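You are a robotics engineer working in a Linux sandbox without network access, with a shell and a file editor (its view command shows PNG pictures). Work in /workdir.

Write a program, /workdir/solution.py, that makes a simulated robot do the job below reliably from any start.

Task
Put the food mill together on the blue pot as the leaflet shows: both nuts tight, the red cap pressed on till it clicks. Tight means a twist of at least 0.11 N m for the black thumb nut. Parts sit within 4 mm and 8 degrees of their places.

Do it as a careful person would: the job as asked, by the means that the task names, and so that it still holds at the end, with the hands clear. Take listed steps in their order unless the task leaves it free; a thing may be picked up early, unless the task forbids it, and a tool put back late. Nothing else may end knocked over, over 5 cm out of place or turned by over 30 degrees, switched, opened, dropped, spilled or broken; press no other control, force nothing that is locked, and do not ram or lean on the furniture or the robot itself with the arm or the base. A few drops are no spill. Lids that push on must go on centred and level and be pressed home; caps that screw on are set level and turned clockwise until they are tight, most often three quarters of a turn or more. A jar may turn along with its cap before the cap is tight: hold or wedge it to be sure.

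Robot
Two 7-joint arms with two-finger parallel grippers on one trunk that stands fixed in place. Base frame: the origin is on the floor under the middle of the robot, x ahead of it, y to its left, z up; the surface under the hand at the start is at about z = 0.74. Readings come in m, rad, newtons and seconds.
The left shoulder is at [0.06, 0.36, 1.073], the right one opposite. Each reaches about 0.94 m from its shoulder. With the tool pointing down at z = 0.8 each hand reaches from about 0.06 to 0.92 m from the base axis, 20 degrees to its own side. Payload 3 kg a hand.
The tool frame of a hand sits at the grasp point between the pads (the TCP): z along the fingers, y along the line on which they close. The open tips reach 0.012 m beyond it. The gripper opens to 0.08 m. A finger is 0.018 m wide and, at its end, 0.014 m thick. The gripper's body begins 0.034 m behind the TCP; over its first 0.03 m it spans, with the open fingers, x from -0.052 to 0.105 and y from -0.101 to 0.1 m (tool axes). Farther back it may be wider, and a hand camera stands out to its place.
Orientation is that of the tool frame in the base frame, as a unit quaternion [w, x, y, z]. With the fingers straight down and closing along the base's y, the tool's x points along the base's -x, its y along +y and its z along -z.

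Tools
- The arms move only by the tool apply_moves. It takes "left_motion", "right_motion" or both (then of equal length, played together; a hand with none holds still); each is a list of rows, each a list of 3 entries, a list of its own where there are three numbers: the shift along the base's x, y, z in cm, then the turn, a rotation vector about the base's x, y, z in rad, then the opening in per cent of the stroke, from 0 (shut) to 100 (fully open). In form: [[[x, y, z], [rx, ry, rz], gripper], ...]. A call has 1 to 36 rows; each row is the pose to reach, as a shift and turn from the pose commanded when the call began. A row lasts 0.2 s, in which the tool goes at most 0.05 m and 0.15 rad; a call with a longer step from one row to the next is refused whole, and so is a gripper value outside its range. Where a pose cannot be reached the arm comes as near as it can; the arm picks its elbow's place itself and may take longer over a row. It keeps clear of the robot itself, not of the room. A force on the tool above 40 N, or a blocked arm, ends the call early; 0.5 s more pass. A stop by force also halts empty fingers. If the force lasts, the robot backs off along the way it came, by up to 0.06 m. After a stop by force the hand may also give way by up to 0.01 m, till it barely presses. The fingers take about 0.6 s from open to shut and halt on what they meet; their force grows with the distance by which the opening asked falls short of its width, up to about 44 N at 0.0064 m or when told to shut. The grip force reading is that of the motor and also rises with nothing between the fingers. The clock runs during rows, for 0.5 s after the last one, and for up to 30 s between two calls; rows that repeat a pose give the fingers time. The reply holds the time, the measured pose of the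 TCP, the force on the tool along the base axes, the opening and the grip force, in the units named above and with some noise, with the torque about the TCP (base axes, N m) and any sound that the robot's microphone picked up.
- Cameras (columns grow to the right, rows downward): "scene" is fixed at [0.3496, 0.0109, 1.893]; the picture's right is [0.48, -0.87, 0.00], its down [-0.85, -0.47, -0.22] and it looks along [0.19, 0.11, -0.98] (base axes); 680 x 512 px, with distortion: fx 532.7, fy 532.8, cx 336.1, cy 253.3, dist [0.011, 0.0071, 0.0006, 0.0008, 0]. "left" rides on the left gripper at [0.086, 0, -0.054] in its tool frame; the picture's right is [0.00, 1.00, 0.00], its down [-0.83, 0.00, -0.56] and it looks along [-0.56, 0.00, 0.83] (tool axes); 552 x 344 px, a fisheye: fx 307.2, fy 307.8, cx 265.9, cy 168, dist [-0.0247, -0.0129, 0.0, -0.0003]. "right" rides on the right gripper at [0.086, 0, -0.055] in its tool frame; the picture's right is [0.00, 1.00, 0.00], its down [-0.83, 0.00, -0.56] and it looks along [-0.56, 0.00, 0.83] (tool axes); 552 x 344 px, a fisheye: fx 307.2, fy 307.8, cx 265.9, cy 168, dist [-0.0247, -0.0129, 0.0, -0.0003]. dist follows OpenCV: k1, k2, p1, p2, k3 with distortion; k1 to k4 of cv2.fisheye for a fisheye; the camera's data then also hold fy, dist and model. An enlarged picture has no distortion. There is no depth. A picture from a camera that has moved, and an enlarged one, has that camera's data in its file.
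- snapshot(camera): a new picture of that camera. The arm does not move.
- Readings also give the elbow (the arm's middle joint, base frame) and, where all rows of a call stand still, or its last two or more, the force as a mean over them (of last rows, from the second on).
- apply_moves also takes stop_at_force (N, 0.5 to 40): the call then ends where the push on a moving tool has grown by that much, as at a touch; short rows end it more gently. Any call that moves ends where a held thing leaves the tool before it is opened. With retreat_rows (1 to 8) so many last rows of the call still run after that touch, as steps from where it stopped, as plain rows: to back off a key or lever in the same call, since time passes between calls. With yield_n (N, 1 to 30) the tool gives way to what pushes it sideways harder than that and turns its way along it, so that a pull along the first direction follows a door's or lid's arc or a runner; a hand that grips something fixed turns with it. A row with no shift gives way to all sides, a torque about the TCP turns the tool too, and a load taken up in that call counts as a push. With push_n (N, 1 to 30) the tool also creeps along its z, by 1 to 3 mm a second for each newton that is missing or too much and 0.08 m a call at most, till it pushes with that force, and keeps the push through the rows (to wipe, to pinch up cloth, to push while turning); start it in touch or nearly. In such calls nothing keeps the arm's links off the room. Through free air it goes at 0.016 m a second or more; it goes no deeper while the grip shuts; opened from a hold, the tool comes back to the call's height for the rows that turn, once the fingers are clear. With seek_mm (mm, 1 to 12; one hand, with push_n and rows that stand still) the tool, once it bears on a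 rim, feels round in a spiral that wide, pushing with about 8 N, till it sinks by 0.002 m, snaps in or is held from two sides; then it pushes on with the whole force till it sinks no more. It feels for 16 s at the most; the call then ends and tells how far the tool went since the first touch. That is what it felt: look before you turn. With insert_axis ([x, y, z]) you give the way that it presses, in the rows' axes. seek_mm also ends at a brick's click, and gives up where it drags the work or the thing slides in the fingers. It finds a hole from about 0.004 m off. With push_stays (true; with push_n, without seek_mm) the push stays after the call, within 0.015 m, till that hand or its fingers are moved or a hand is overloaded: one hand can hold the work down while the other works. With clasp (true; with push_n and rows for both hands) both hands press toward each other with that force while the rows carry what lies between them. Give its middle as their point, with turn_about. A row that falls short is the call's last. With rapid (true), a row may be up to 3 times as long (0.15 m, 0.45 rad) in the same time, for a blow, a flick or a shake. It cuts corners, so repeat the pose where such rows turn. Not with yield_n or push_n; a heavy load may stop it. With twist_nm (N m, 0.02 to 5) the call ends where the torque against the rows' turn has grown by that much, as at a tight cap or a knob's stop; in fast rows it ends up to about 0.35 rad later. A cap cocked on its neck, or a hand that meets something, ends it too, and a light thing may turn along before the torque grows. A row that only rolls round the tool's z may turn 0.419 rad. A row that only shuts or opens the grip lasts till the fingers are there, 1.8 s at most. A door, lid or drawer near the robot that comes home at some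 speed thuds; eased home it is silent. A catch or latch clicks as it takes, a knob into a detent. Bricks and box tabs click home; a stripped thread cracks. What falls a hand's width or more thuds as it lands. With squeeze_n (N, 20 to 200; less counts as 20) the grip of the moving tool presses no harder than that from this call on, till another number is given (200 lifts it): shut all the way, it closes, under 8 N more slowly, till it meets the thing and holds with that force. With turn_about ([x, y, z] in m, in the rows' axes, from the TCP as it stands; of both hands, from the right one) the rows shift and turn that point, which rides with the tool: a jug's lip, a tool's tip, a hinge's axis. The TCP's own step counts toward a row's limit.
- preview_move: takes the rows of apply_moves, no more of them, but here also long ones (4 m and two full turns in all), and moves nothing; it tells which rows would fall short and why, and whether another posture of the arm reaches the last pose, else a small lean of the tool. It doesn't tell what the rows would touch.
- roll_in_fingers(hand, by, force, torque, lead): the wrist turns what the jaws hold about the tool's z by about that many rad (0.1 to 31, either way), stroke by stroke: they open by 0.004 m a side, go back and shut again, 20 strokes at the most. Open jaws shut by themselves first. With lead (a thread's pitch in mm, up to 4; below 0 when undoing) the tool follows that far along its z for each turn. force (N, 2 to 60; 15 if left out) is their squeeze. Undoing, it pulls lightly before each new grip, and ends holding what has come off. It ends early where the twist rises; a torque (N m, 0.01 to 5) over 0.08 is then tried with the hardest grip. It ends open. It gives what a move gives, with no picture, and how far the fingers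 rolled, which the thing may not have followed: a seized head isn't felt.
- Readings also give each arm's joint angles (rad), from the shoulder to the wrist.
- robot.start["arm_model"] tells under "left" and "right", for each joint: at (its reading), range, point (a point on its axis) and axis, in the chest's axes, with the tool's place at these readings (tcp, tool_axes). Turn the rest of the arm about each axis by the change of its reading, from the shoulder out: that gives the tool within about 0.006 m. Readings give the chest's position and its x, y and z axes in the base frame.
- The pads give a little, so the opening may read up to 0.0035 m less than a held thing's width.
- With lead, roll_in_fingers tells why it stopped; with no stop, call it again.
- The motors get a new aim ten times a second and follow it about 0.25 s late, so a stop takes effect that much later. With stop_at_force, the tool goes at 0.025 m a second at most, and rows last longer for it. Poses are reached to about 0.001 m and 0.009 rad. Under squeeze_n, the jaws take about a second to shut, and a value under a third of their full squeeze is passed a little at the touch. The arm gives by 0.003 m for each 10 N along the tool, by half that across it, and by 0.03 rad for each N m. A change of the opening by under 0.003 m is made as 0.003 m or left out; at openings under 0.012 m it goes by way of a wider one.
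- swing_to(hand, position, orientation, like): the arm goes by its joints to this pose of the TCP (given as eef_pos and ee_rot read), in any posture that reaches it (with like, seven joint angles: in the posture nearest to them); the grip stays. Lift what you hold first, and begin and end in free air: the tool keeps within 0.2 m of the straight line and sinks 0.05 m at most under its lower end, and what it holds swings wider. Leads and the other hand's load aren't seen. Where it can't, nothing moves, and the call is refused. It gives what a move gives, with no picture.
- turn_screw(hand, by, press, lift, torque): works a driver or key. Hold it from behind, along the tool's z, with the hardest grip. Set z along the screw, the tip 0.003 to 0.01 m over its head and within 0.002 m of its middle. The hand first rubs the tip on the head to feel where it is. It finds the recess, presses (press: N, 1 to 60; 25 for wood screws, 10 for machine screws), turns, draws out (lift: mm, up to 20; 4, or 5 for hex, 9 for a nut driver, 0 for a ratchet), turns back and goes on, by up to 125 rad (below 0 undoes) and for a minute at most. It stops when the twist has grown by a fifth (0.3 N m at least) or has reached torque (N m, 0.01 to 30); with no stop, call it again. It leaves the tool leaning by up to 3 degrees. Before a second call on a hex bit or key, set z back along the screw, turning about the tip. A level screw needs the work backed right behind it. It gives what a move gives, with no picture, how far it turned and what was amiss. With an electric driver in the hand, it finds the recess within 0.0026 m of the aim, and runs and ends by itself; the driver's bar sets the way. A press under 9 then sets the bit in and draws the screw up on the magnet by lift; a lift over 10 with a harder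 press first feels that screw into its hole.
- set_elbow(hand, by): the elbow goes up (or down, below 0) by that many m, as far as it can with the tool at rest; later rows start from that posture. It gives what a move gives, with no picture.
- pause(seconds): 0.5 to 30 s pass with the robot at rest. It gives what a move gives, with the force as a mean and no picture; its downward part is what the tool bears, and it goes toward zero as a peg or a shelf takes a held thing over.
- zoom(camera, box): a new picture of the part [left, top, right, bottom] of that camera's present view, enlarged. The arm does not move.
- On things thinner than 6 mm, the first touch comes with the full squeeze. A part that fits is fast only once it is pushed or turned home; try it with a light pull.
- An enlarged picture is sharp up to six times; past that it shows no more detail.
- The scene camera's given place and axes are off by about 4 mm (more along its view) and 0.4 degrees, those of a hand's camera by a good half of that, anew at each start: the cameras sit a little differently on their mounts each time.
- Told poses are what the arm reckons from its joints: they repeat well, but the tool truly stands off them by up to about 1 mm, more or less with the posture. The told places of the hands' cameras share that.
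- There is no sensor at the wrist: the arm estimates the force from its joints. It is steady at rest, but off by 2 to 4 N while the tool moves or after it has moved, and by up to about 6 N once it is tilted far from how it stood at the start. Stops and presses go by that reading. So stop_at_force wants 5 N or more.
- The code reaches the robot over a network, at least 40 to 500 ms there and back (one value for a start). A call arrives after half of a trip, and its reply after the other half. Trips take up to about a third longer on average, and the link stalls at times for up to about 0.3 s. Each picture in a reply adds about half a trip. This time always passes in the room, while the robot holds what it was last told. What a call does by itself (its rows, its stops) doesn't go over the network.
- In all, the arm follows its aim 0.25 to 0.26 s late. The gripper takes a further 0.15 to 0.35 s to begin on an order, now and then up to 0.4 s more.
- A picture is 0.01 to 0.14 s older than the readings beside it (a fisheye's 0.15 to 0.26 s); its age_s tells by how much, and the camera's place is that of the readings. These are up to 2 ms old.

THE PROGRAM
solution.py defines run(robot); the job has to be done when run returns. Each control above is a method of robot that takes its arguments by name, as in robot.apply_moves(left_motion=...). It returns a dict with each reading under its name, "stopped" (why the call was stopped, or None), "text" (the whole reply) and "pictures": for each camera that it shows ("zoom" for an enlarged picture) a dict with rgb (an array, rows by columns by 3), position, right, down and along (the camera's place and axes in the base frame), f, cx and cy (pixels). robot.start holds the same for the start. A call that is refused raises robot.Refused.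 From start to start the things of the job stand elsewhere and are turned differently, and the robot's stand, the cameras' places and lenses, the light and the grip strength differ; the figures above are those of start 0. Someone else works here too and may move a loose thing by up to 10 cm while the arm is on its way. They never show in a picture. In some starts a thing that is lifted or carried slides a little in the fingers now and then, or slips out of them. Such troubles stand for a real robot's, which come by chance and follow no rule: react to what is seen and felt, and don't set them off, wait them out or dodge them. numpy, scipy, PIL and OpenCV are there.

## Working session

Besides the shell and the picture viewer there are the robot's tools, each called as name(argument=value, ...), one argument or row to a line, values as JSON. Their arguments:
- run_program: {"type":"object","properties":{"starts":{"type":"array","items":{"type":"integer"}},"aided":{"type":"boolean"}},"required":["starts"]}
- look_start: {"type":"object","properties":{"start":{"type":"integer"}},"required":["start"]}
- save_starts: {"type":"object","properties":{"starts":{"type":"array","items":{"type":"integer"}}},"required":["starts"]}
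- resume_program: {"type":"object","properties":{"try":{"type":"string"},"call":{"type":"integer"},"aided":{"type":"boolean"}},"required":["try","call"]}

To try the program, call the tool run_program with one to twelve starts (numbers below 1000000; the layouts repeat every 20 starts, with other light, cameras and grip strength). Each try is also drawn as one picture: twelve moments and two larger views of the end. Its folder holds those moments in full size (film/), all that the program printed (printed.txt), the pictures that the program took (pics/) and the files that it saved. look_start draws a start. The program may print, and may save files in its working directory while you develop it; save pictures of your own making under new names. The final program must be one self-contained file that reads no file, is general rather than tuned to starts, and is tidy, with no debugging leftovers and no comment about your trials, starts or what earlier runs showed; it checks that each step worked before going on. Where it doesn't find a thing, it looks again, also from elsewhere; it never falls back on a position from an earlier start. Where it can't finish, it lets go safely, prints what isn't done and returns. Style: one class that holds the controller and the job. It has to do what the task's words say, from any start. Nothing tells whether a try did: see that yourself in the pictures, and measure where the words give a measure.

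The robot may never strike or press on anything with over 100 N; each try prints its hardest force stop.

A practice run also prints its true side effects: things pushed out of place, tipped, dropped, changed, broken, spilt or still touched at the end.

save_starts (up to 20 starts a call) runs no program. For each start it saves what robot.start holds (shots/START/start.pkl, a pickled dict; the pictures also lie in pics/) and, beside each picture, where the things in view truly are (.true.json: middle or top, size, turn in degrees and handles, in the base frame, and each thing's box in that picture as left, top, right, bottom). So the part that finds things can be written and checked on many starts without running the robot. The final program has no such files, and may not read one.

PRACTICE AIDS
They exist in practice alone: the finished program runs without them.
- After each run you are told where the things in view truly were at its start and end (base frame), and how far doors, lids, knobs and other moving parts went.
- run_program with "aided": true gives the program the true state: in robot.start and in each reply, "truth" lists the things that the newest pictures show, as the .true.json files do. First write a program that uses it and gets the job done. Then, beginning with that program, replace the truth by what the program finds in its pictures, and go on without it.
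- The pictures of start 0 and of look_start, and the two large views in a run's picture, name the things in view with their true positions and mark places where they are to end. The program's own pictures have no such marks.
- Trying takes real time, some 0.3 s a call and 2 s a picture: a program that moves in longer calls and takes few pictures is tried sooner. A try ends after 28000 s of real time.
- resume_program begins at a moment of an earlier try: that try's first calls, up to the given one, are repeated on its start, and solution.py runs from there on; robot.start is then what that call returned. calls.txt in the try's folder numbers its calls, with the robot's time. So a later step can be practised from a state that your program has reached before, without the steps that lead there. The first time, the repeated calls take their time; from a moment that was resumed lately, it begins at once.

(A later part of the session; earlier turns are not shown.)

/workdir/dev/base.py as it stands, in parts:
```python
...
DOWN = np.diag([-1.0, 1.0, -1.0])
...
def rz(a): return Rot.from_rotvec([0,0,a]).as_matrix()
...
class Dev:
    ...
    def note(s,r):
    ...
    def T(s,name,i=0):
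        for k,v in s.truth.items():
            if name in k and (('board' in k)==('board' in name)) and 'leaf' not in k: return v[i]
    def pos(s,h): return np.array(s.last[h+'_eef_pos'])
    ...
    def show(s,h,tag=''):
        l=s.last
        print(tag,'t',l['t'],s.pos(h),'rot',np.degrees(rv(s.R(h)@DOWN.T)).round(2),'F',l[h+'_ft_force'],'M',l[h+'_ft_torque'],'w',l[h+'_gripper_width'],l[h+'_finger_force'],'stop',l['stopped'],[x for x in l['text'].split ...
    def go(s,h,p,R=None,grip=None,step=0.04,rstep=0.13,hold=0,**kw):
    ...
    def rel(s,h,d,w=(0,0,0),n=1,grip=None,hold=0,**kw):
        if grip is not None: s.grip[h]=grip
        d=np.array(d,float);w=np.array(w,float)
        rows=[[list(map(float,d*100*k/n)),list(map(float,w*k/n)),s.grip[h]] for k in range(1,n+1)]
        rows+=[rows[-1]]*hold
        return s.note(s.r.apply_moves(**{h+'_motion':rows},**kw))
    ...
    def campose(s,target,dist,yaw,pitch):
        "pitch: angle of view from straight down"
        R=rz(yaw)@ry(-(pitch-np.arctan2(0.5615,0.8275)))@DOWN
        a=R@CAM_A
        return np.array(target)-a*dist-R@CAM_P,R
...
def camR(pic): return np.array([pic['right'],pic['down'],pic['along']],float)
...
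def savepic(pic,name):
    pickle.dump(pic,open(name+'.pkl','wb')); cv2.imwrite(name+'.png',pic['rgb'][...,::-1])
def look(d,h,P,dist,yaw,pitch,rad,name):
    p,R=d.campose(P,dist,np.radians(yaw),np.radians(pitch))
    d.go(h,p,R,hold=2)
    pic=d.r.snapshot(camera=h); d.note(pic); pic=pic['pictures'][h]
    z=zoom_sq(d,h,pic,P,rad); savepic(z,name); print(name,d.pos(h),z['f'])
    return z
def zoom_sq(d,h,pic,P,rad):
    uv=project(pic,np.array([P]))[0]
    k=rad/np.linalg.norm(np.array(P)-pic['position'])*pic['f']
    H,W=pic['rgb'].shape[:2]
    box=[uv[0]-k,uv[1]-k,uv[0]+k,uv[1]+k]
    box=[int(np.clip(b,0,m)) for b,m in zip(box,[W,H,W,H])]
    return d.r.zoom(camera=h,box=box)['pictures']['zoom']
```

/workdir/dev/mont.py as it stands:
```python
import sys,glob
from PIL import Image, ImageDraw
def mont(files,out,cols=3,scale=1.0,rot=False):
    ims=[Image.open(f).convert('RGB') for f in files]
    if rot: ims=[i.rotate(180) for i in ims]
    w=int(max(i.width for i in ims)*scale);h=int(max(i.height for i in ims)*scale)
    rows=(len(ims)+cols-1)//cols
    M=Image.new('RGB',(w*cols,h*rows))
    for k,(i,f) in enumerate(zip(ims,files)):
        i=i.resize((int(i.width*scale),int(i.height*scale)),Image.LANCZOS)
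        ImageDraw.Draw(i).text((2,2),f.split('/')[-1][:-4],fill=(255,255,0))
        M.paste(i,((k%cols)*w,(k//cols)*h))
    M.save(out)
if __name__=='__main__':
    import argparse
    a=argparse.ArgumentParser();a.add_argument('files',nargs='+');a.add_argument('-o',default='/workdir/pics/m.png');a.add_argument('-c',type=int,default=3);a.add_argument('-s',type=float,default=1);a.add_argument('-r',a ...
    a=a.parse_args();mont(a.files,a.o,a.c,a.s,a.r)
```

View /workdir/pics/m1.png

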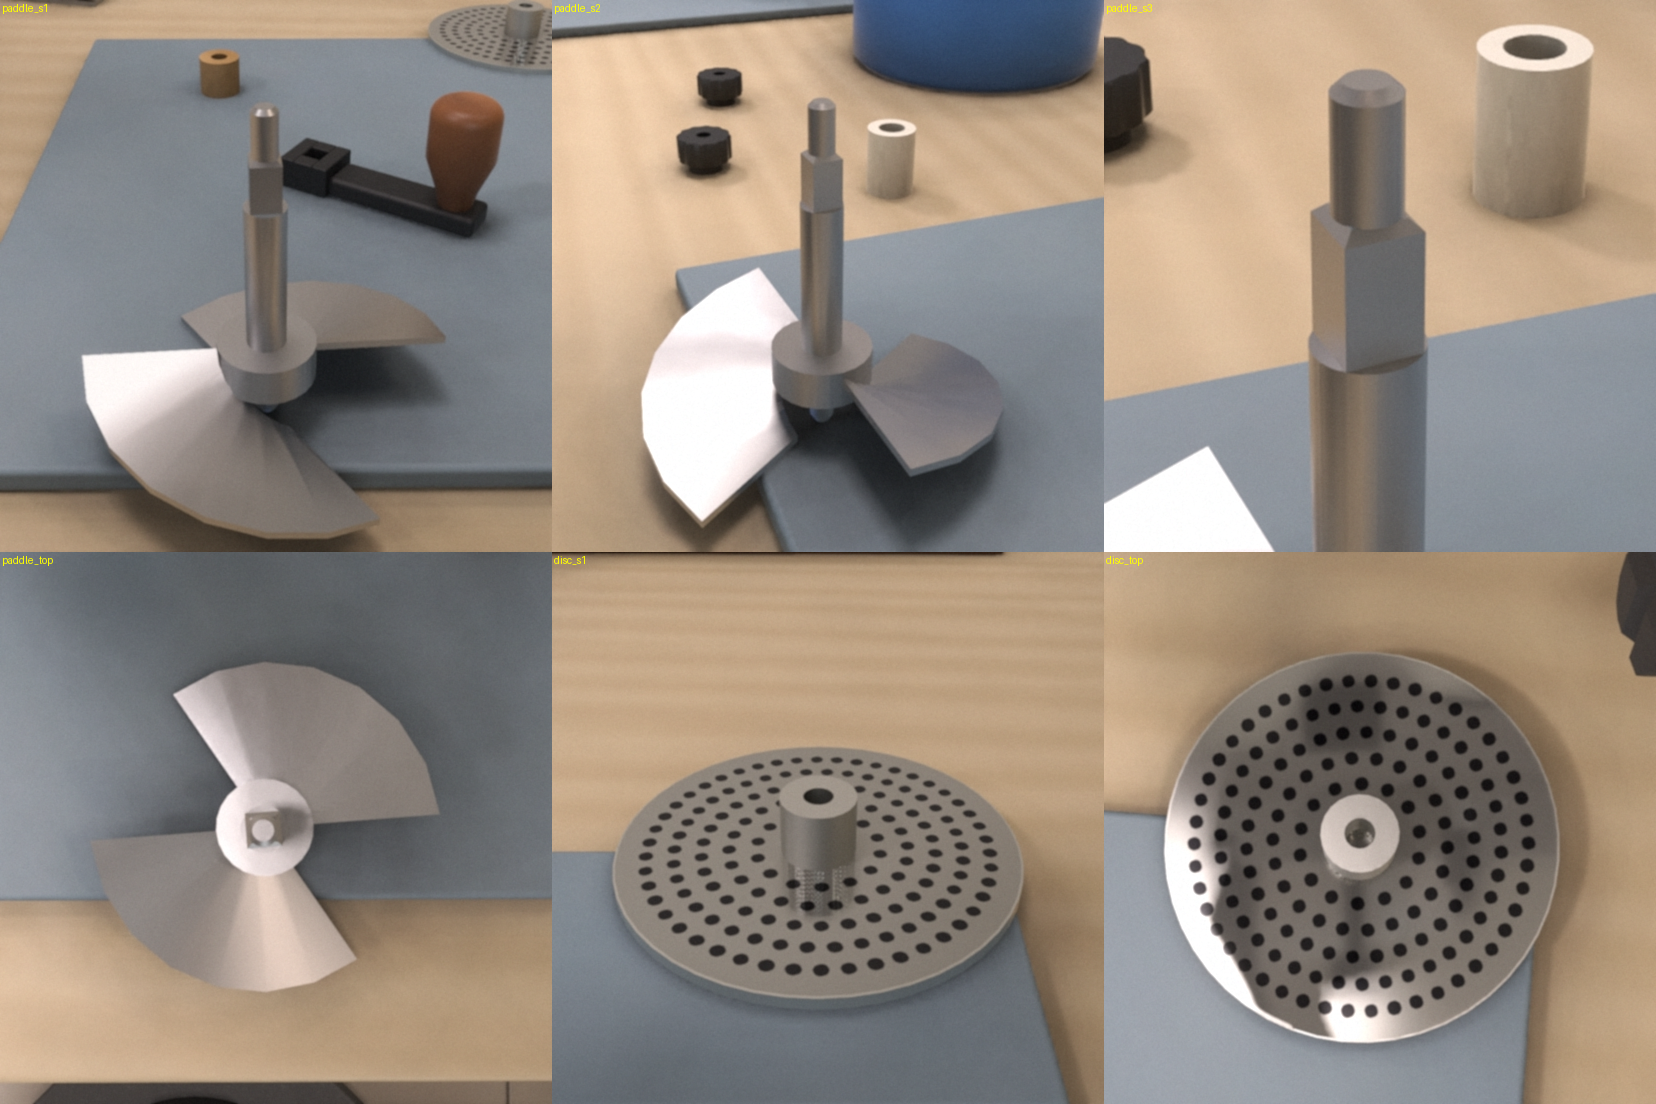

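View /workdir/pics/m2.png

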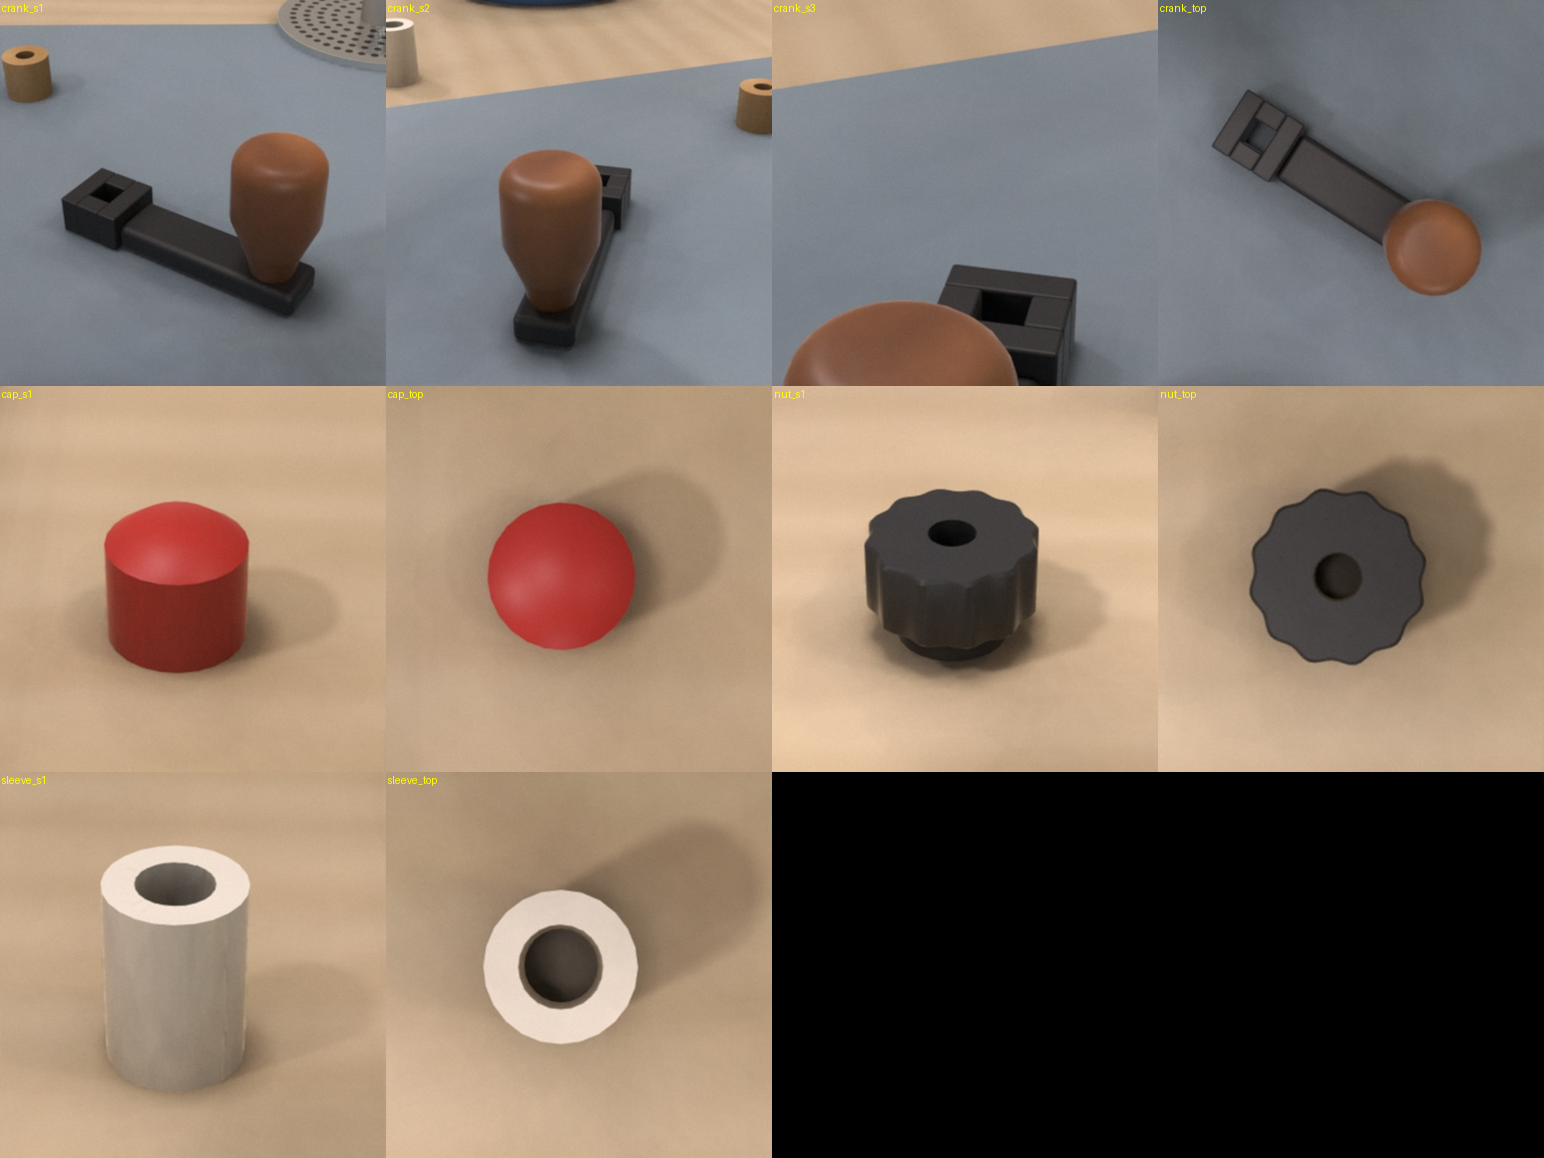

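View /workdir/pics/m3.png

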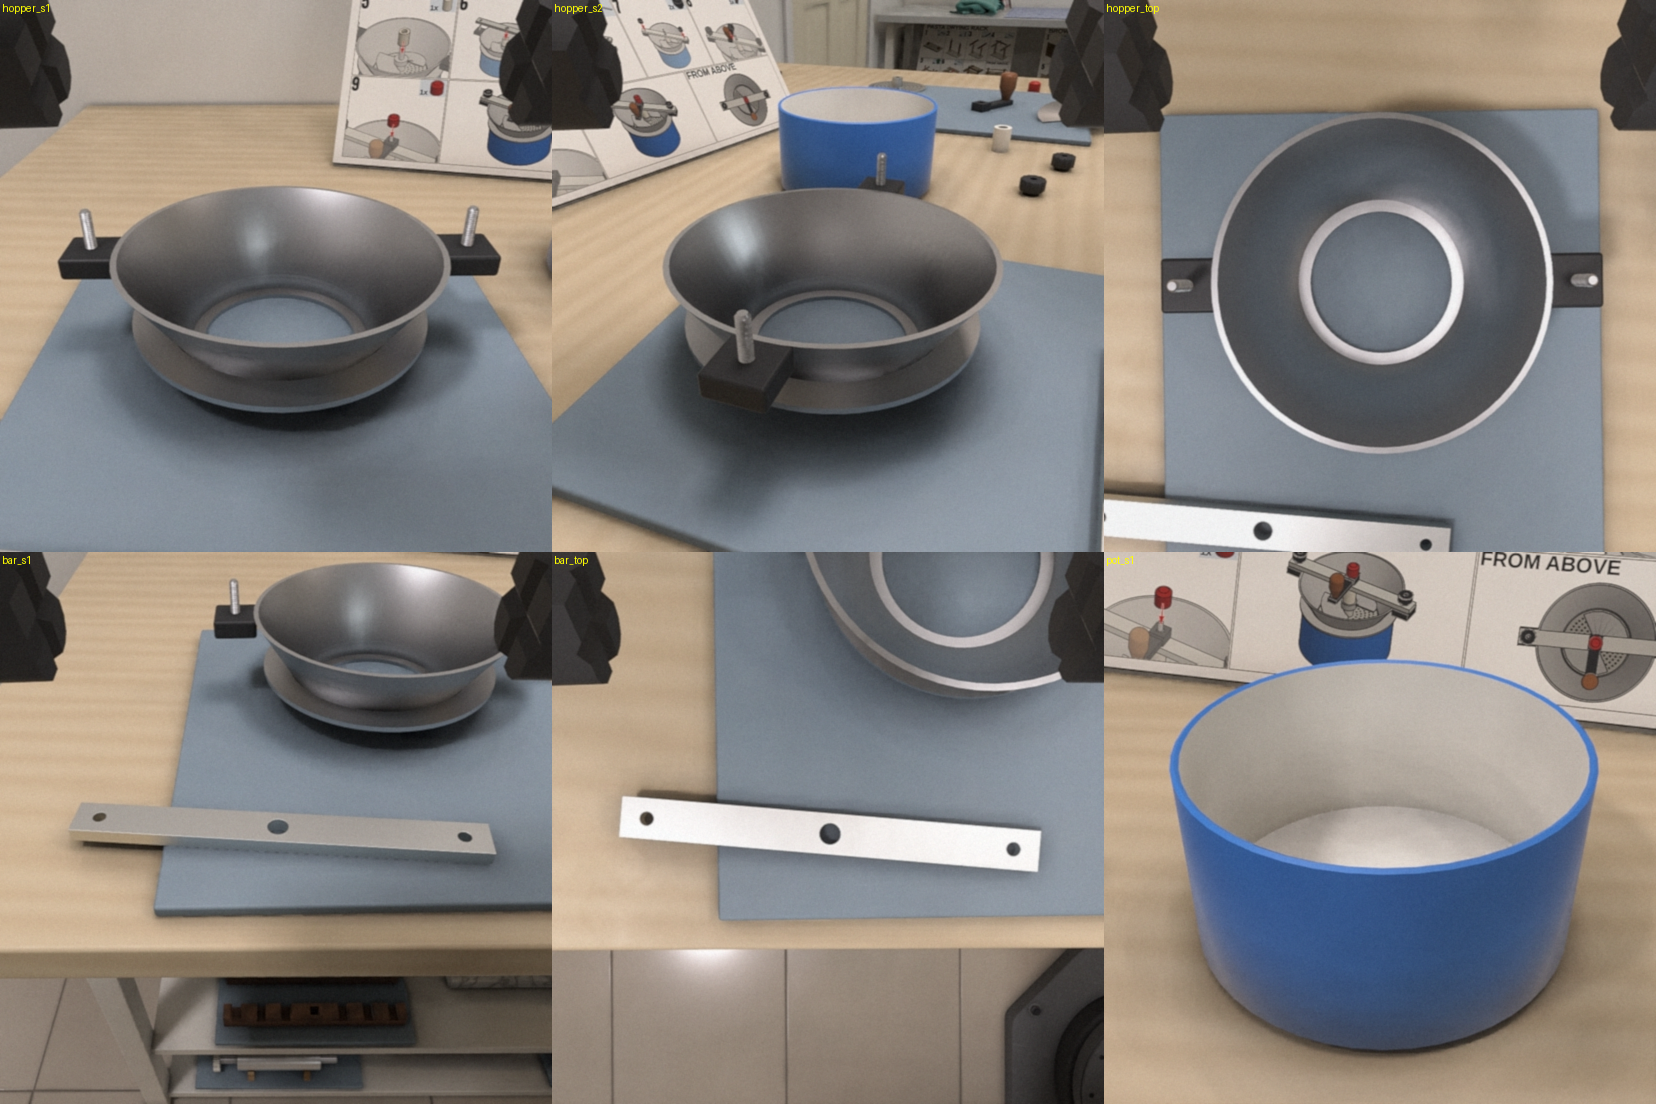

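```bash
cd /workdir; cat > dev/meas.py <<'EOF'
import sys; sys.path.insert(0,'/workdir/dev')
from base import *
def L(n,run='004_start13'): return pickle.load(open(f'/workdir/runs/{run}/{n}.pkl','rb'))
def ray(p,u,v,rot=True):
    H,W=p['rgb'].shape[:2]
    if rot: u,v=W-1-u,H-1-v
    d=np.array([(u-p['cx'])/p['f'],(v-p['cy'])/p['f'],1])@camR(p); return np.array(p['position']),d/np.linalg.norm(d)
def onz(p,u,v,z,rot=True):
    o,d=ray(p,u,v,rot); return o+d*(z-o[2])/d[2]
def tri(rays):
    A=sum(np.eye(3)-np.outer(d,d) for o,d in rays); b=sum((np.eye(3)-np.outer(d,d))@o for o,d in rays)
    x=np.linalg.solve(A,b); return x,[round(float(np.linalg.norm(np.cross(x-o,d)))*1000,2) for o,d in rays]
def onaxis(p,u,v,xy,rot=True):
    o,d=ray(p,u,v,rot); t=(np.array(xy)-o[:2])@d[:2]/(d[:2]@d[:2]); return o+t*d,t
EOF
python3 - <<'EOF'
import sys; sys.path.insert(0,'/workdir/dev')
from meas import *
s1,s2,s3,top=[L('paddle_'+k) for k in('s1','s2','s3','top')]
x,e=tri([ray(s1,264,108),ray(s2,821-552,103),ray(s3,1367-1104,79),ray(top,263,830-552)]);print('tip',x,e)
for n,u,v in [('top',263,79),('cham',263,93),('pinbase',263,214),('sqbot',263,347)]:
    P,t=onaxis(s3,u,v,x[:2]);print(n,P[2]-x[2],t/s3['f'])
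for n,u,v in [('sqbot',269,203),('hubtop',269,345),('hubbot',269,380),('pintip',269,416)]:
    P,t=onaxis(s2,u,v,x[:2]);print(n,P[2]-x[2],t/s2['f'])
print('pin d',76*0.146/s3['f'],'shaft',118*0.156/s3['f'])
print('hub',np.linalg.norm(onz(top,216,828-552,0.771)-onz(top,314,828-552,0.771)))
for nm,a,b,c in [('high',(83,356),(759-552,269),(91,842-552)),('low',(379,520),(702-552,521),(356,959-552))]:
    print(nm,tri([ray(s1,*a),ray(top,*c)])[0]-x,tri([ray(s1,*a),ray(top,*c)])[1])
for nm,a,c in [('far1',(445,338),(439,813-552)),('far2',(182,320),(174,694-552))]:
    print(nm,tri([ray(s1,*a),ray(top,*c)])[0]-x,tri([ray(s1,*a),ray(top,*c)])[1])
s1,top=L('disc_s1'),L('disc_top')
x,e=tri([ray(s1,818-552,796-552),ray(top,1360-1104,833-552)]);print('boss',x,e)
print('boss d',np.linalg.norm(onz(s1,780-552,796-552,x[2])-onz(s1,857-552,796-552,x[2])),'hole',np.linalg.norm(onz(s1,803-552,796-552,x[2])-onz(s1,833-552,796-552,x[2])))
for z in (0.751,0.752): print(onz(s1,818-552,747-552,z)-x,onz(s1,818-552,997-552,z)-x)
s1,s2,top=[L('hopper_'+k) for k in('s1','s2','top')]
a,e=tri([ray(s1,85,211),ray(top,1171-1104,286),ray(s2,743-552,313)]);print('stud',a,e)
b,e=tri([ray(s1,473,208),ray(top,1593-1104,280),ray(s2,881-552,154)]);print('stud',b,e,np.linalg.norm(a-b))
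print('lug',tri([ray(s1,59,261),ray(top,1163-1104,312),]), tri([ray(s1,500,258),ray(top,1603-1104,305)]),tri([ray(s1,491,235),ray(top,1601-1104,254)]))
c=(a+b)/2
for z in(0.806,0.807,0.808,0.809):print(z,onz(s1,280,186,z)-c,onz(s1,280,349,z)-c,onz(top,1383-1104,113,z)-c,onz(top,1383-1104,453,z)-c)
for z in(0.75,0.752,0.754):print(z,[(onz(top,1381-1104,v,z)-c)[0].round(4) for v in(199,212,352,365)])
for z in(0.77,0.775,0.78):print(z,onz(s1,280,407,z)-c,onz(s1,132,325,z)-c)
t=L('bar_top');P=[onz(t,u-552,v-552,0.756) for u,v in[(646.5,818.5),(830,834),(1013.5,849)]];print(P,np.linalg.norm(P[0]-P[2]))
t=L('crank_top');k=1/0.7
P=[onz(t,(u-1158)*k,v*k,0.76) for u,v in[(1259,136),(1213,146),(1248,90),(1305,122),(1271,181),(1240,139),(1256,113)]];print(np.array(P)-P[0]);print(onz(t,(1433-1158)*k,246*k,0.79)-P[0])
s1=L('crank_s1');print(tri([ray(s1,102*k,168*k),ray(t,(1248-1158)*k,90*k)]),tri([ray(s1,62*k,199*k),ray(t,(1213-1158)*k,146*k)]))
EOF
```

```text
tip [ 0.4506 -0.0802  0.8322] [0.27, 0.46, 0.32, 0.37]
top 0.00022629927784911796 7.798209791078592e-05
cham -0.0009625669343692467 7.824862640476217e-05
pinbase -0.011664116856475282 8.084194846881754e-05
sqbot -0.024384420021592468 8.434580548769777e-05
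sqbot -0.023836881052433423 0.00022558225080629505
hubtop -0.06265485850725339 0.00024853044762131784
hubbot -0.07344892811089976 0.00025598118107609033
pintip -0.08513746391465626 0.00026449352556950613
pin d 0.006043902173320986 shaft 0.010026689906857672
hub 0.025133531558073335
high [-0.004   0.045  -0.0627] [0.34, 0.34]
low [-0.0375 -0.0251 -0.0827] [0.17, 0.17]
far1 [ 0.0033 -0.0448 -0.0636] [0.05, 0.05]
far2 [ 0.0374  0.0259 -0.0844] [0.38, 0.38]
boss [ 0.7247 -0.2129  0.7659] [0.44, 0.44]
boss d 0.017439149378271273 hole 0.006794430131288641
[ 0.0477  0.     -0.0149] [-0.0472 -0.0008 -0.0149]
[ 0.0459 -0.     -0.0139] [-0.0481 -0.0008 -0.0139]
stud [0.585  0.5886 0.8263] [1.81, 1.41, 0.99]
stud [0.5873 0.3891 0.8266] [0.74, 1.14, 0.88] 0.19947947979214822
lug (array([0.5707, 0.6002, 0.8063]), [1.06, 1.06]) (array([0.5738, 0.3756, 0.8057]), [0.75, 0.75]) (array([0.5995, 0.3738, 0.8055]), [1.73, 1.73])
0.806 [ 0.0879 -0.0019 -0.0205] [-0.0873  0.0003 -0.0205] [ 0.0866 -0.0009 -0.0205] [-0.0884 -0.0006 -0.0205]
0.807 [ 0.0853 -0.0019 -0.0195] [-0.0886  0.0003 -0.0195] [ 0.0863 -0.0009 -0.0195] [-0.0881 -0.0006 -0.0195]
0.808 [ 0.0827 -0.0019 -0.0185] [-0.0899  0.0003 -0.0185] [ 0.086  -0.0009 -0.0185] [-0.0878 -0.0006 -0.0185]
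0.809 [ 0.0801 -0.0018 -0.0175] [-0.0911  0.0003 -0.0175] [ 0.0857 -0.0009 -0.0175] [-0.0875 -0.0006 -0.0175]
0.75 [np.float64(0.0505), np.float64(0.0425), np.float64(-0.0438), np.float64(-0.0518)]
0.752 [np.float64(0.0502), np.float64(0.0423), np.float64(-0.0436), np.float64(-0.0515)]
0.754 [np.float64(0.0499), np.float64(0.042), np.float64(-0.0433), np.float64(-0.0512)]
0.77 [-0.0813  0.     -0.0565] [-0.0201  0.0773 -0.0565]
0.775 [-0.0866  0.0001 -0.0515] [-0.0272  0.0751 -0.0515]
0.78 [-0.0918  0.0002 -0.0465] [-0.0342  0.0729 -0.0465]
[array([0.4451, 0.6598, 0.756 ]), array([0.4365, 0.5607, 0.756 ]), array([0.4282, 0.4616, 0.756 ])] 0.19887460017623604
[[ 0.      0.      0.    ]
 [-0.0028  0.0132  0.    ]
 [ 0.0132  0.0031  0.    ]
 [ 0.004  -0.0132  0.    ]
 [-0.0129 -0.0034  0.    ]
 [-0.0008  0.0055  0.    ]
 [ 0.0066  0.0008  0.    ]]
[-0.0292 -0.0464  0.03  ]
(array([ 0.5869, -0.0953,  0.7593]), [0.28, 0.28]) (array([ 0.5708, -0.0851,  0.7591]), [0.26, 0.26])
```

```bash
cd /workdir; cat >> dev/base.py <<'EOF'
def tr(d,*names):
    d.note(d.r.snapshot(camera='left'))
    for n in names:
        t=d.T(n); print('   TRUTH',n,t['centre'],t['yaw'],t['tilt'],t['foot_top_z'])
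def sidecam(d,P,name,rad=0.05):
    pic=d.r.snapshot(camera='right'); d.note(pic)
    savepic(zoom_sq(d,'right',pic['pictures']['right'],P,rad),name)
EOF
cat > dev/e3.py <<'EOF'
def run(robot):
    d=Dev(robot);h='left'
    pot=np.array(d.T('pot')['centre']); hp=np.array(d.T('hopper')['centre']); yaw=np.radians(d.T('hopper')['yaw'])
    p,R=d.campose(pot+[0,0,0.07],0.33,np.radians(80),np.radians(72)); d.go('right',p+[0,0,0.1],R);d.go('right',p,R)
    a=yaw-np.pi/2   # radial direction of the grasp
    u=np.array([np.cos(a),np.sin(a),0]); print(u)
    tilt=np.radians(33)
    z=-u*np.sin(tilt)+np.array([0,0,-np.cos(tilt)])
    y=-u*np.cos(tilt)+np.array([0,0,np.sin(tilt)])
    R=np.array([np.cross(y,z),y,z]).T
    rim=np.array([hp[0],hp[1],0.808])+u*0.0855
    g=rim+z*0.010
    d.go(h,g-z*0.05+[0,0,0.05],R,grip=35);d.show(h)
    d.go(h,g-z*0.04,R)
    d.go(h,g,R,stop_at_force=8);d.show(h,'at')
    d.rel(h,[0,0,0],grip=0);d.show(h,'shut')
    tr(d,'hopper')
    d.rel(h,[0,0,0.02],n=4,hold=3);d.show(h,'lift');print(d.last['text'])
    tr(d,'hopper')
    d.rel(h,[0,0,0.08],n=4,hold=3);d.show(h,'lift')
    tr(d,'hopper')
    t=d.T('hopper');c=np.array(t['centre'])
    d.rel(h,(pot-c)*[1,1,0],n=12,hold=3);d.show(h,'over')
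    tr(d,'hopper');sidecam(d,pot+[0,0,0.07],'a1',0.12)
    d.rel(h,[0,0,-0.06],n=12,stop_at_force=6);d.show(h,'down')
    tr(d,'hopper','pot');sidecam(d,pot+[0,0,0.07],'a2',0.12)
    d.rel(h,[0,0,0],grip=30);d.show(h,'open')
    d.go(h,d.pos(h)-z*0.05)
    tr(d,'hopper','pot');sidecam(d,pot+[0,0,0.07],'a3',0.12)
    d.go(h,d.pos(h)+[0,0,0.05],DOWN)
    c=np.array(d.T('disc')['centre'])
    R=rz(np.radians(-40))@DOWN
    d.go(h,[c[0],c[1],0.92],R,grip=50);d.show(h)
    d.go(h,[c[0],c[1],0.79],R)
    d.go(h,[c[0],c[1],0.766],R,stop_at_force=8);d.show(h,'at')
    d.rel(h,[0,0,0],grip=0);d.show(h,'shut')
    d.rel(h,[0,0,0.14],n=6,hold=3);d.show(h,'lift')
    tr(d,'disc')
    hp=np.array(d.T('hopper')['centre'])
    d.go(h,[hp[0],hp[1],0.9],DOWN)
    tr(d,'disc','hopper')
    d.go(h,[hp[0],hp[1],0.80],DOWN,stop_at_force=6);d.show(h,'down')
    tr(d,'disc','hopper');sidecam(d,pot+[0,0,0.07],'a4',0.12)
EOF
cat dev/base.py dev/e3.py > solution.py
```

```text
(no output)
```

run_program(
  starts=[4],
  aided=true,
)

```text
start 4: the program ran to its end; ended at 45 s after 37 calls; force stops 2, the hardest at 59 N; side effects: fm hopper is still touched; picture: runs/005_start4/film.png
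truly, at the start (base frame, m): blue enamel pot middle [0.614, 0.187, 0.78], turned 11.0 degrees; mill hopper middle [0.576, 0.504, 0.788], turned -79.0 degrees; sieve disc middle [0.61, -0.19, 0.757], turned -90.0 degrees; mill paddle middle [0.61, -0.06, 0.794], turned -90.0 degrees; spacer sleeve middle [0.671, -0.31, 0.754], turned 52.0 degrees; cross bar middle [0.419, 0.455, 0.752], turned -102.0 degrees; mill crank middle [0.505, -0.164, 0.771], turned -90.0 degrees; black thumb nut middle [0.385, 0.128, 0.748], turned 58.0 degrees; black thumb nut middle [0.459, -0.084, 0.756], turned 37.0 degrees; red spindle cap middle [0.412, -0.153, 0.757], turned -119.0 degrees; paddle board middle [0.53, -0.125, 0.752], turned -90.0 degrees
truly, at the end (base frame, m): blue enamel pot middle [0.614, 0.187, 0.78], turned 11.0 degrees; mill hopper middle [0.615, 0.186, 0.841], turned -77.0 degrees; sieve disc middle [0.61, -0.19, 0.757], turned -90.0 degrees; mill paddle middle [0.61, -0.06, 0.794], turned -90.0 degrees; cross bar middle [0.419, 0.455, 0.752], turned -102.0 degrees; mill crank middle [0.505, -0.164, 0.771], turned -90.0 degrees; black thumb nut middle [0.385, 0.128, 0.748], turned 58.0 degrees; black thumb nut middle [0.459, -0.084, 0.756], turned 37.0 degrees; red spindle cap middle [0.412, -0.153, 0.757], turned -119.0 degrees; paddle board middle [0.53, -0.125, 0.752], turned -90.0 degrees; food mill leaflet middle [0.903, 0.202, 0.873], turned -85.0 degrees; hopper board middle [0.532, 0.495, 0.744], turned -79.0 degrees
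s now the measured one ['left hand out of reach, approached as far as the arm can: row 5 (row 5: the arm would meet the other arm; short by 0.032 m and 0.07 rad)', "left joints allow a turn about the tool's z of: [4.712, -1.571]", 'stops so far: 1, the hardest at 50 N', 'stopped in row 5 (right hand): the force on the tool passed its limit at 50 N (the readings are from after the stop) (hand on the other arm); the commanded pose is now the measured one']
at t 35.9 [0.565  0.0304 0.9199] rot [ -3.91   0.   -18.65] F [0.3, 1.2, 1.5] M [-0.19, 0.08, 0.2] w 0.04 0.1 stop stopped in row 1 (left hand): the force on the tool changed by as much as was asked (hand on the other arm); the commanded pose now lies on the row's line, as far along as the tool got ["left joints allow a turn about the tool's z of: [4.538, -1.745]", 'stops so far: 2, the hardest at 59 N', "stopped in row 1 (left hand): the force on the tool changed by as much as was asked (hand on the other arm); the commanded pose now lies on the row's line, as far along as the tool got"]
shut t 37.0 [0.5647 0.0309 0.9203] rot [ -3.45   0.12 -18.52] F [0.5, -0.2, 1.0] M [-0.06, 0.11, 0.18] w 0.0 22.8 stop None ["left joints allow a turn about the tool's z of: [4.538, -1.745]", 'stops so far: 2, the hardest at 59 N']
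lift t 38.6 [0.5641 0.0306 1.0182] rot [ -3.22   0.   -18.66] F [0.6, 0.6, -1.0] M [-0.17, 0.17, -0.06] w 0.0 23.6 stop None ['left hand out of reach, approached as far as the arm can: row 5 (row 5: the arm would meet the other arm; short by 0.018 m and 0.0 rad)', "left joints allow a turn about the tool's z of: [4.538, -1.745]", 'stops so far: 2, the hardest at 59 N']
   TRUTH disc [0.61, -0.19, 0.757] -90.0 0 [0.748, 0.766]
   TRUTH disc [0.61, -0.19, 0.757] -90.0 0 [0.748, 0.766]
   TRUTH hopper [0.615, 0.186, 0.841] -78.0 0 [0.8, 0.881]
down t 44.7 [0.6161 0.1858 0.8258] rot [ 0.11  0.11 -0.23] F [0.6, -0.6, 0.4] M [-0.19, 0.07, 0.28] w 0.0 23.2 stop stopped in row 3 (left hand): the force on the tool changed by as much as was asked; the commanded pose now lies on the row's line, as far along as the tool got ["left joints allow a turn about the tool's z of: [4.712, -2.443]", 'stops so far: 2, the hardest at 59 N', "stopped in row 3 (left hand): the force on the tool changed by as much as was asked; the commanded pose now lies on the row's line, as far along as the tool got"]
   TRUTH disc [0.61, -0.19, 0.757] -90.0 0 [0.748, 0.766]
   TRUTH hopper [0.615, 0.186, 0.841] -77.0 0 [0.8, 0.881]
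```

```bash
cd /workdir; sed -i "s/if not x.startswith(('left_','right_','chest','t:'))\])/if not x.startswith(('left_','right_','chest','t:','left joints','right joints','stops so','stopped in'))])/; s/'stop',l\['stopped'\]/'stop',(l['stopped'] or '')[:110]/" dev/base.py; grep -v -e '^right' -e '^chest' runs/005_start4/printed.txt | head -38 | cut -c1-190; cd runs/005_start4; python3 ../../dev/mont.py -r -s 0.8 a1.png a2.png a3.png -o /workdir/pics/m1.png; cat calls.txt | tr '\n' ';'
```

```text
[-0.9816 -0.1908  0.    ]
 t 8.7 [0.4712 0.4833 0.8913] rot [ 27.66 -22.63 -76.82] F [0.1, -1.5, 1.2] M [-0.02, 0.05, 0.32] w 0.028 0.0 stop None ["left joints allow a turn about the tool's z of: [4.538, -2.793]"]
at t 11.9 [0.4971 0.4896 0.7997] rot [ 27.5  -22.98 -76.22] F [0.1, -0.3, 3.8] M [-0.27, 0.26, 0.24] w 0.028 0.1 stop None ["left joints allow a turn about the tool's z of: [4.538, -2.793]"]
shut t 13.1 [0.4973 0.4896 0.8   ] rot [ 27.64 -22.74 -76.39] F [1.6, -0.6, 4.9] M [-0.19, 0.37, 0.2] w 0.004 30.0 stop None ["left joints allow a turn about the tool's z of: [4.538, -2.793]
   TRUTH hopper [0.575, 0.505, 0.789] -78.0 1 [0.747, 0.831]
lift t 15.2 [0.497  0.4892 0.8197] rot [ 27.12 -22.72 -76.21] F [0.2, -0.3, -2.1] M [-0.06, 0.32, 0.32] w 0.004 30.5 stop None ["left joints allow a turn about the tool's z of: [4.538, -2.79
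t: 15.2
left_eef_pos: [0.497, 0.4892, 0.8197]
left_ee_rot: [0.181, 0.607, 0.743, 0.216]
left_ft_force: [0.2, -0.3, -2.1]
left_mean force: [0.49, -0.29, -1.98]
left_ft_torque: [-0.06, 0.32, 0.32]
left_gripper_width: 0.004
left_finger_force: 30.5
left_joint angles: [-1.326, 0.485, 0.834, 2.44, -2.564, 0.204, 0.524]
left_elbow: [0.1669, 0.536, 1.3271]
left joints allow a turn about the tool's z of: [4.538, -2.793]
   TRUTH hopper [0.575, 0.505, 0.808] -78.0 1 [0.766, 0.85]
lift t 18.1 [0.4966 0.4898 0.8998] rot [ 27.11 -22.71 -76.3 ] F [-2.1, -1.1, -1.2] M [-0.04, 0.34, 0.23] w 0.004 30.4 stop None ["left joints allow a turn about the tool's z of: [4.712, -2.6
   TRUTH hopper [0.575, 0.506, 0.888] -78.0 1 [0.846, 0.93]
over t 22.5 [0.5362 0.1705 0.8998] rot [ 27.14 -22.87 -76.52] F [1.0, 0.8, -3.0] M [-0.22, 0.49, 0.17] w 0.004 30.4 stop None ["left joints allow a turn about the tool's z of: [4.014, -1.745
   TRUTH hopper [0.614, 0.186, 0.888] -78.0 1 [0.846, 0.93]
down t 25.9 [0.5364 0.1706 0.8549] rot [ 27.14 -22.87 -76.52] F [-0.6, -1.2, -2.0] M [0.09, 0.31, 0.16] w 0.004 29.8 stop stopped in row 11 (left hand): the force on the tool changed by as m
   TRUTH hopper [0.615, 0.186, 0.843] -78.0 1 [0.802, 0.885]
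   TRUTH pot [0.614, 0.187, 0.78] 11.0 0 [0.74, 0.82]
open t 27.5 [0.5364 0.1707 0.8549] rot [ 27.14 -22.99 -76.51] F [-0.6, -1.4, 1.1] M [0.07, 0.06, 0.11] w 0.024 0.0 stop None ["left joints allow a turn about the tool's z of: [4.189, -1.745]
   TRUTH hopper [0.615, 0.186, 0.841] -78.0 0 [0.8, 0.881]
   TRUTH pot [0.614, 0.187, 0.78] 11.0 0 [0.74, 0.82]
 t 33.6 [0.5481 0.0587 0.936 ] rot [ -1.84   0.8  -14.02] F [-1.0, -0.1, 1.1] M [-0.09, -0.09, 0.06] w 0.04 0.1 stop stopped in row 5 (right hand): the force on the tool passed its limit at 
at t 35.9 [0.565  0.0304 0.9199] rot [ -3.91   0.   -18.65] F [0.3, 1.2, 1.5] M [-0.19, 0.08, 0.2] w 0.04 0.1 stop stopped in row 1 (left hand): the force on the tool changed by as much as w
shut t 37.0 [0.5647 0.0309 0.9203] rot [ -3.45   0.12 -18.52] F [0.5, -0.2, 1.0] M [-0.06, 0.11, 0.18] w 0.0 22.8 stop None ["left joints allow a turn about the tool's z of: [4.538, -1.745]"
lift t 38.6 [0.5641 0.0306 1.0182] rot [ -3.22   0.   -18.66] F [0.6, 0.6, -1.0] M [-0.17, 0.17, -0.06] w 0.0 23.6 stop None ['left hand out of reach, approached as far as the arm can: row 5
   TRUTH disc [0.61, -0.19, 0.757] -90.0 0 [0.748, 0.766]
   TRUTH disc [0.61, -0.19, 0.757] -90.0 0 [0.748, 0.766]
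   TRUTH hopper [0.615, 0.186, 0.841] -78.0 0 [0.8, 0.881]
down t 44.7 [0.6161 0.1858 0.8258] rot [ 0.11  0.11 -0.23] F [0.6, -0.6, 0.4] M [-0.19, 0.07, 0.28] w 0.0 23.2 stop stopped in row 3 (left hand): the force on the tool changed by as much as 
   TRUTH disc [0.61, -0.19, 0.757] -90.0 0 [0.748, 0.766]
   TRUTH hopper [0.615, 0.186, 0.841] -77.0 0 [0.8, 0.881]
1 3.1 s apply_moves;2 4.3 s apply_moves;3 8.7 s apply_moves;4 9.7 s apply_moves;5 11.9 s apply_moves;6 13.1 s apply_moves;7 13.2 s snapshot;8 15.2 s apply_moves;9 15.3 s snapshot;10 18.1 s apply_moves;11 18.1 s snapshot;12 22.5 s apply_moves;13 22.6 s snapshot;14 23.0 s snapshot;15 23.1 s zoom;16 25.9 s apply_moves;17 26.0 s snapshot;18 26.1 s snapshot;19 26.2 s zoom;20 27.5 s apply_moves;21 28.6 s apply_moves;22 28.7 s snapshot;23 28.9 s snapshot;24 29.0 s zoom;25 32.1 s apply_moves;26 33.6 s apply_moves;27 34.7 s apply_moves;28 35.9 s apply_moves;29 37.0 s apply_moves;30 38.6 s apply_moves;31 38.7 s snapshot;32 40.5 s apply_moves;33 40.6 s snapshot;34 44.7 s apply_moves;35 44.8 s snapshot;36 44.9 s snapshot;37 45.0 s zoom;
```

View /workdir/pics/m1.png

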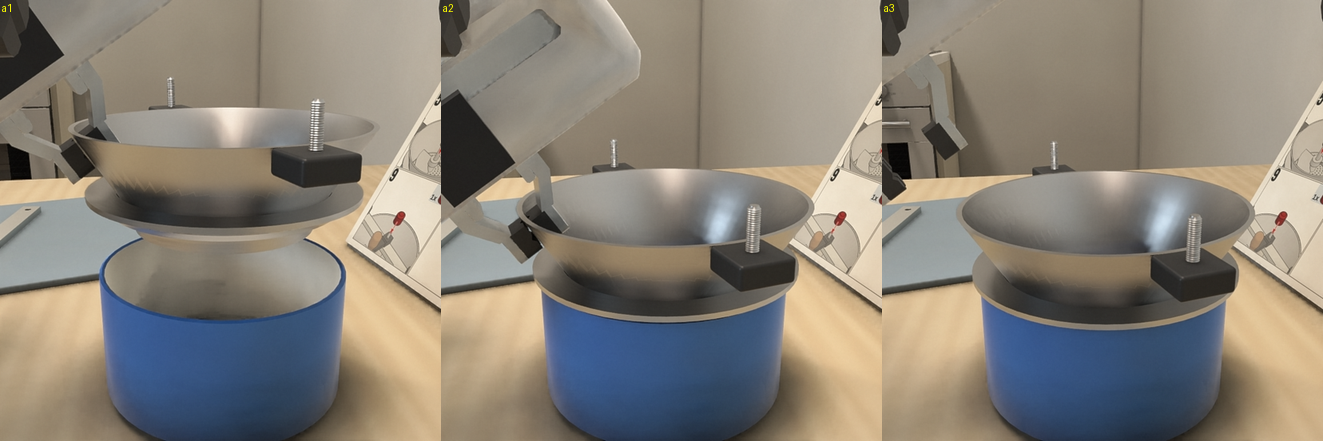

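```bash
cd /workdir; cat >> dev/base.py <<'EOF'
def own(d,h,name,box=(200,150,340,290)):
    z=d.r.zoom(camera=h,box=list(box)); d.note(z); savepic(z['pictures']['zoom'],name)
EOF
cat > dev/e4.py <<'EOF'
def run(robot):
    d=Dev(robot);h='left'
    d.go('right',[0.5,-0.45,1.05],DOWN)
    d.go(h,d.pos(h)+[0,0,0.05],DOWN)
    d.note(robot.snapshot(camera='scene'))
    c=np.array([0.61,-0.19,0.757])
    R=rz(np.radians(-40))@DOWN
    d.go(h,[c[0],c[1],0.92],R,grip=50);d.show(h)
    d.go(h,[c[0],c[1],0.79],R)
    d.go(h,[c[0],c[1],0.766],R,stop_at_force=8);d.show(h,'at')
    d.rel(h,[0,0,0],grip=0);d.show(h,'shut')
    d.rel(h,[0,0,0.14],n=6,hold=3);d.show(h,'lift')
    tr(d,'disc');own(d,h,'b1',(170,150,370,344))
    hp=np.array([0.615,0.186,0.841])
    d.go(h,[hp[0],hp[1],0.9],DOWN)
    tr(d,'disc','hopper')
    d.go(h,[hp[0],hp[1],0.80],DOWN,stop_at_force=6);d.show(h,'down')
    tr(d,'disc','hopper');own(d,h,'b2',(170,150,370,344))
    d.rel(h,[0,0,0],grip=40);d.show(h,'open')
    d.rel(h,[0,0,0.1],n=4);tr(d,'disc','hopper')
    look(d,h,[hp[0],hp[1],0.81],0.24,0,0,0.07,'b3')
    c=np.array([0.61,-0.06,0.794]);top=0.837
    d.go(h,[c[0],c[1],0.93],DOWN,grip=50)
    d.go(h,[c[0],c[1],top-0.018],DOWN,stop_at_force=8);d.show(h,'at')
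    d.rel(h,[0,0,0],grip=0);d.show(h,'shut')
    d.rel(h,[0,0,0.15],n=6,hold=3);d.show(h,'lift')
    tr(d,'paddle');own(d,h,'b4',(170,110,370,310))
    dc=np.array(d.T('disc')['centre'])
    R=rz(np.radians(12))@DOWN
    d.go(h,[dc[0],dc[1],0.969],R)
    d.go(h,[dc[0],dc[1],0.90],R,hold=2);tr(d,'paddle','disc');own(d,h,'b5',(200,120,340,260))
    d.go(h,[dc[0],dc[1],0.87],R,stop_at_force=6);d.show(h,'down')
    tr(d,'paddle','disc');own(d,h,'b6',(200,120,340,260))
EOF
cat dev/base.py dev/e4.py > solution.py
```

```text
(no output)
```

resume_program(
  try="005_start4",
  call=21,
  aided=true,
)

```text
start 4: the program ran to its end; ended at 76 s after 34 calls; force stops 0; side effects: fm paddle is still touched; picture: runs/006_start4/film.png
truly, at the start (base frame, m): blue enamel pot middle [0.614, 0.187, 0.78], turned 11.0 degrees; mill hopper middle [0.576, 0.504, 0.788], turned -79.0 degrees; sieve disc middle [0.61, -0.19, 0.757], turned -90.0 degrees; mill paddle middle [0.61, -0.06, 0.794], turned -90.0 degrees; spacer sleeve middle [0.671, -0.31, 0.754], turned 52.0 degrees; cross bar middle [0.419, 0.455, 0.752], turned -102.0 degrees; mill crank middle [0.505, -0.164, 0.771], turned -90.0 degrees; black thumb nut middle [0.385, 0.128, 0.748], turned 58.0 degrees; black thumb nut middle [0.459, -0.084, 0.756], turned 37.0 degrees; red spindle cap middle [0.412, -0.153, 0.757], turned -119.0 degrees; paddle board middle [0.53, -0.125, 0.752], turned -90.0 degrees
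truly, at the end (base frame, m): blue enamel pot middle [0.614, 0.187, 0.78], turned 11.0 degrees; mill hopper middle [0.615, 0.186, 0.841], turned -77.0 degrees; sieve disc middle [0.615, 0.186, 0.812], turned -50.0 degrees; mill paddle middle [0.615, 0.185, 0.851], turned -78.0 degrees; spacer sleeve middle [0.671, -0.31, 0.754], turned 52.0 degrees; cross bar middle [0.419, 0.455, 0.752], turned -102.0 degrees; mill crank middle [0.505, -0.164, 0.771], turned -90.0 degrees; black thumb nut middle [0.385, 0.128, 0.748], turned 58.0 degrees; black thumb nut middle [0.459, -0.084, 0.756], turned 37.0 degrees; red spindle cap middle [0.412, -0.153, 0.757], turned -119.0 degrees; food mill leaflet middle [0.903, 0.202, 0.873], turned -85.0 degrees; paddle board middle [0.53, -0.125, 0.752], turned -90.0 degrees; hopper board middle [0.532, 0.495, 0.744], turned -79.0 degrees
 t 38.2 [ 0.6088 -0.1902  0.9205] rot [ -0.23   0.12 -40.13] F [-0.4, 0.7, 0.4] M [-0.16, 0.14, 0.0] w 0.04 0.0 stop  []
at t 41.2 [ 0.6104 -0.1899  0.7656] rot [  0.23  -0.12 -39.88] F [-0.8, 1.1, 0.3] M [-0.31, -0.05, 0.19] w 0.04 0.0 stop  []
shut t 42.4 [ 0.6103 -0.1902  0.7658] rot [  0.     0.   -39.88] F [-1.2, 0.8, 0.1] M [-0.3, -0.06, 0.16] w 0.0173 30.4 stop  []
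lift t 44.8 [ 0.6105 -0.1899  0.9063] rot [ -0.12   0.   -39.88] F [0.2, -0.1, -1.5] M [-0.19, 0.02, 0.07] w 0.0173 30.1 stop  []
   TRUTH disc [0.61, -0.19, 0.897] -90.0 0 [0.888, 0.906]
   TRUTH disc [0.614, 0.186, 0.891] -50.0 0 [0.882, 0.9]
   TRUTH hopper [0.615, 0.186, 0.841] -78.0 0 [0.8, 0.881]
down t 51.8 [0.6156 0.1855 0.8256] rot [ 0.11 -0.23 -0.23] F [-0.8, 0.1, 0.7] M [-0.23, 0.05, 0.0] w 0.0173 29.8 stop stopped in row 3 (left hand): the force on the tool changed by as much as was asked; the commanded pose now li []
   TRUTH disc [0.615, 0.185, 0.817] -50.0 0 [0.807, 0.826]
   TRUTH hopper [0.615, 0.186, 0.841] -77.0 0 [0.8, 0.881]
open t 53.5 [0.6156 0.1854 0.8255] rot [ 0.   -0.23 -0.23] F [-0.5, 0.8, 0.5] M [-0.15, 0.07, 0.05] w 0.0323 0.0 stop  []
   TRUTH disc [0.615, 0.185, 0.812] -50.0 0 [0.803, 0.821]
   TRUTH hopper [0.615, 0.186, 0.841] -77.0 0 [0.8, 0.881]
b3 [0.656  0.1856 0.9567] 890.8
at t 64.3 [ 0.6096 -0.0604  0.8187] rot [-0.23  0.11  0.  ] F [1.4, -1.0, 1.1] M [0.08, 0.13, 0.25] w 0.0403 0.0 stop  []
shut t 65.7 [ 0.6096 -0.0605  0.8187] rot [-0.23  0.    0.  ] F [1.3, -1.2, 1.2] M [0.09, 0.12, 0.25] w 0.0092 30.0 stop  []
lift t 68.1 [ 0.6101 -0.06    0.9687] rot [-0.23  0.11  0.  ] F [-2.6, -0.1, -1.0] M [-0.14, -0.14, 0.03] w 0.0092 30.0 stop  []
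   TRUTH paddle [0.61, -0.06, 0.944] -90.0 1 [0.9, 0.988]
   TRUTH paddle [0.615, 0.186, 0.876] -78.0 1 [0.832, 0.92]
   TRUTH disc [0.615, 0.185, 0.812] -50.0 0 [0.803, 0.821]
down t 75.5 [0.6152 0.1847 0.8752] rot [ 0.    0.23 12.05] F [-1.3, 0.6, 0.0] M [-0.15, -0.06, 0.12] w 0.009 29.5 stop stopped in row 1 (left hand): the force on the tool changed by as much as was asked; the commanded pose now li []
   TRUTH paddle [0.615, 0.185, 0.851] -78.0 1 [0.806, 0.895]
   TRUTH disc [0.615, 0.186, 0.812] -50.0 0 [0.803, 0.821]
```

```bash
cd /workdir/runs/006_start4; python3 ../../dev/mont.py -r -s 0.7 b?.png -o /workdir/pics/m1.png; tail -3 calls.txt
```

```text
53 75.5 s apply_moves
54 75.6 s snapshot
55 75.8 s zoom
```

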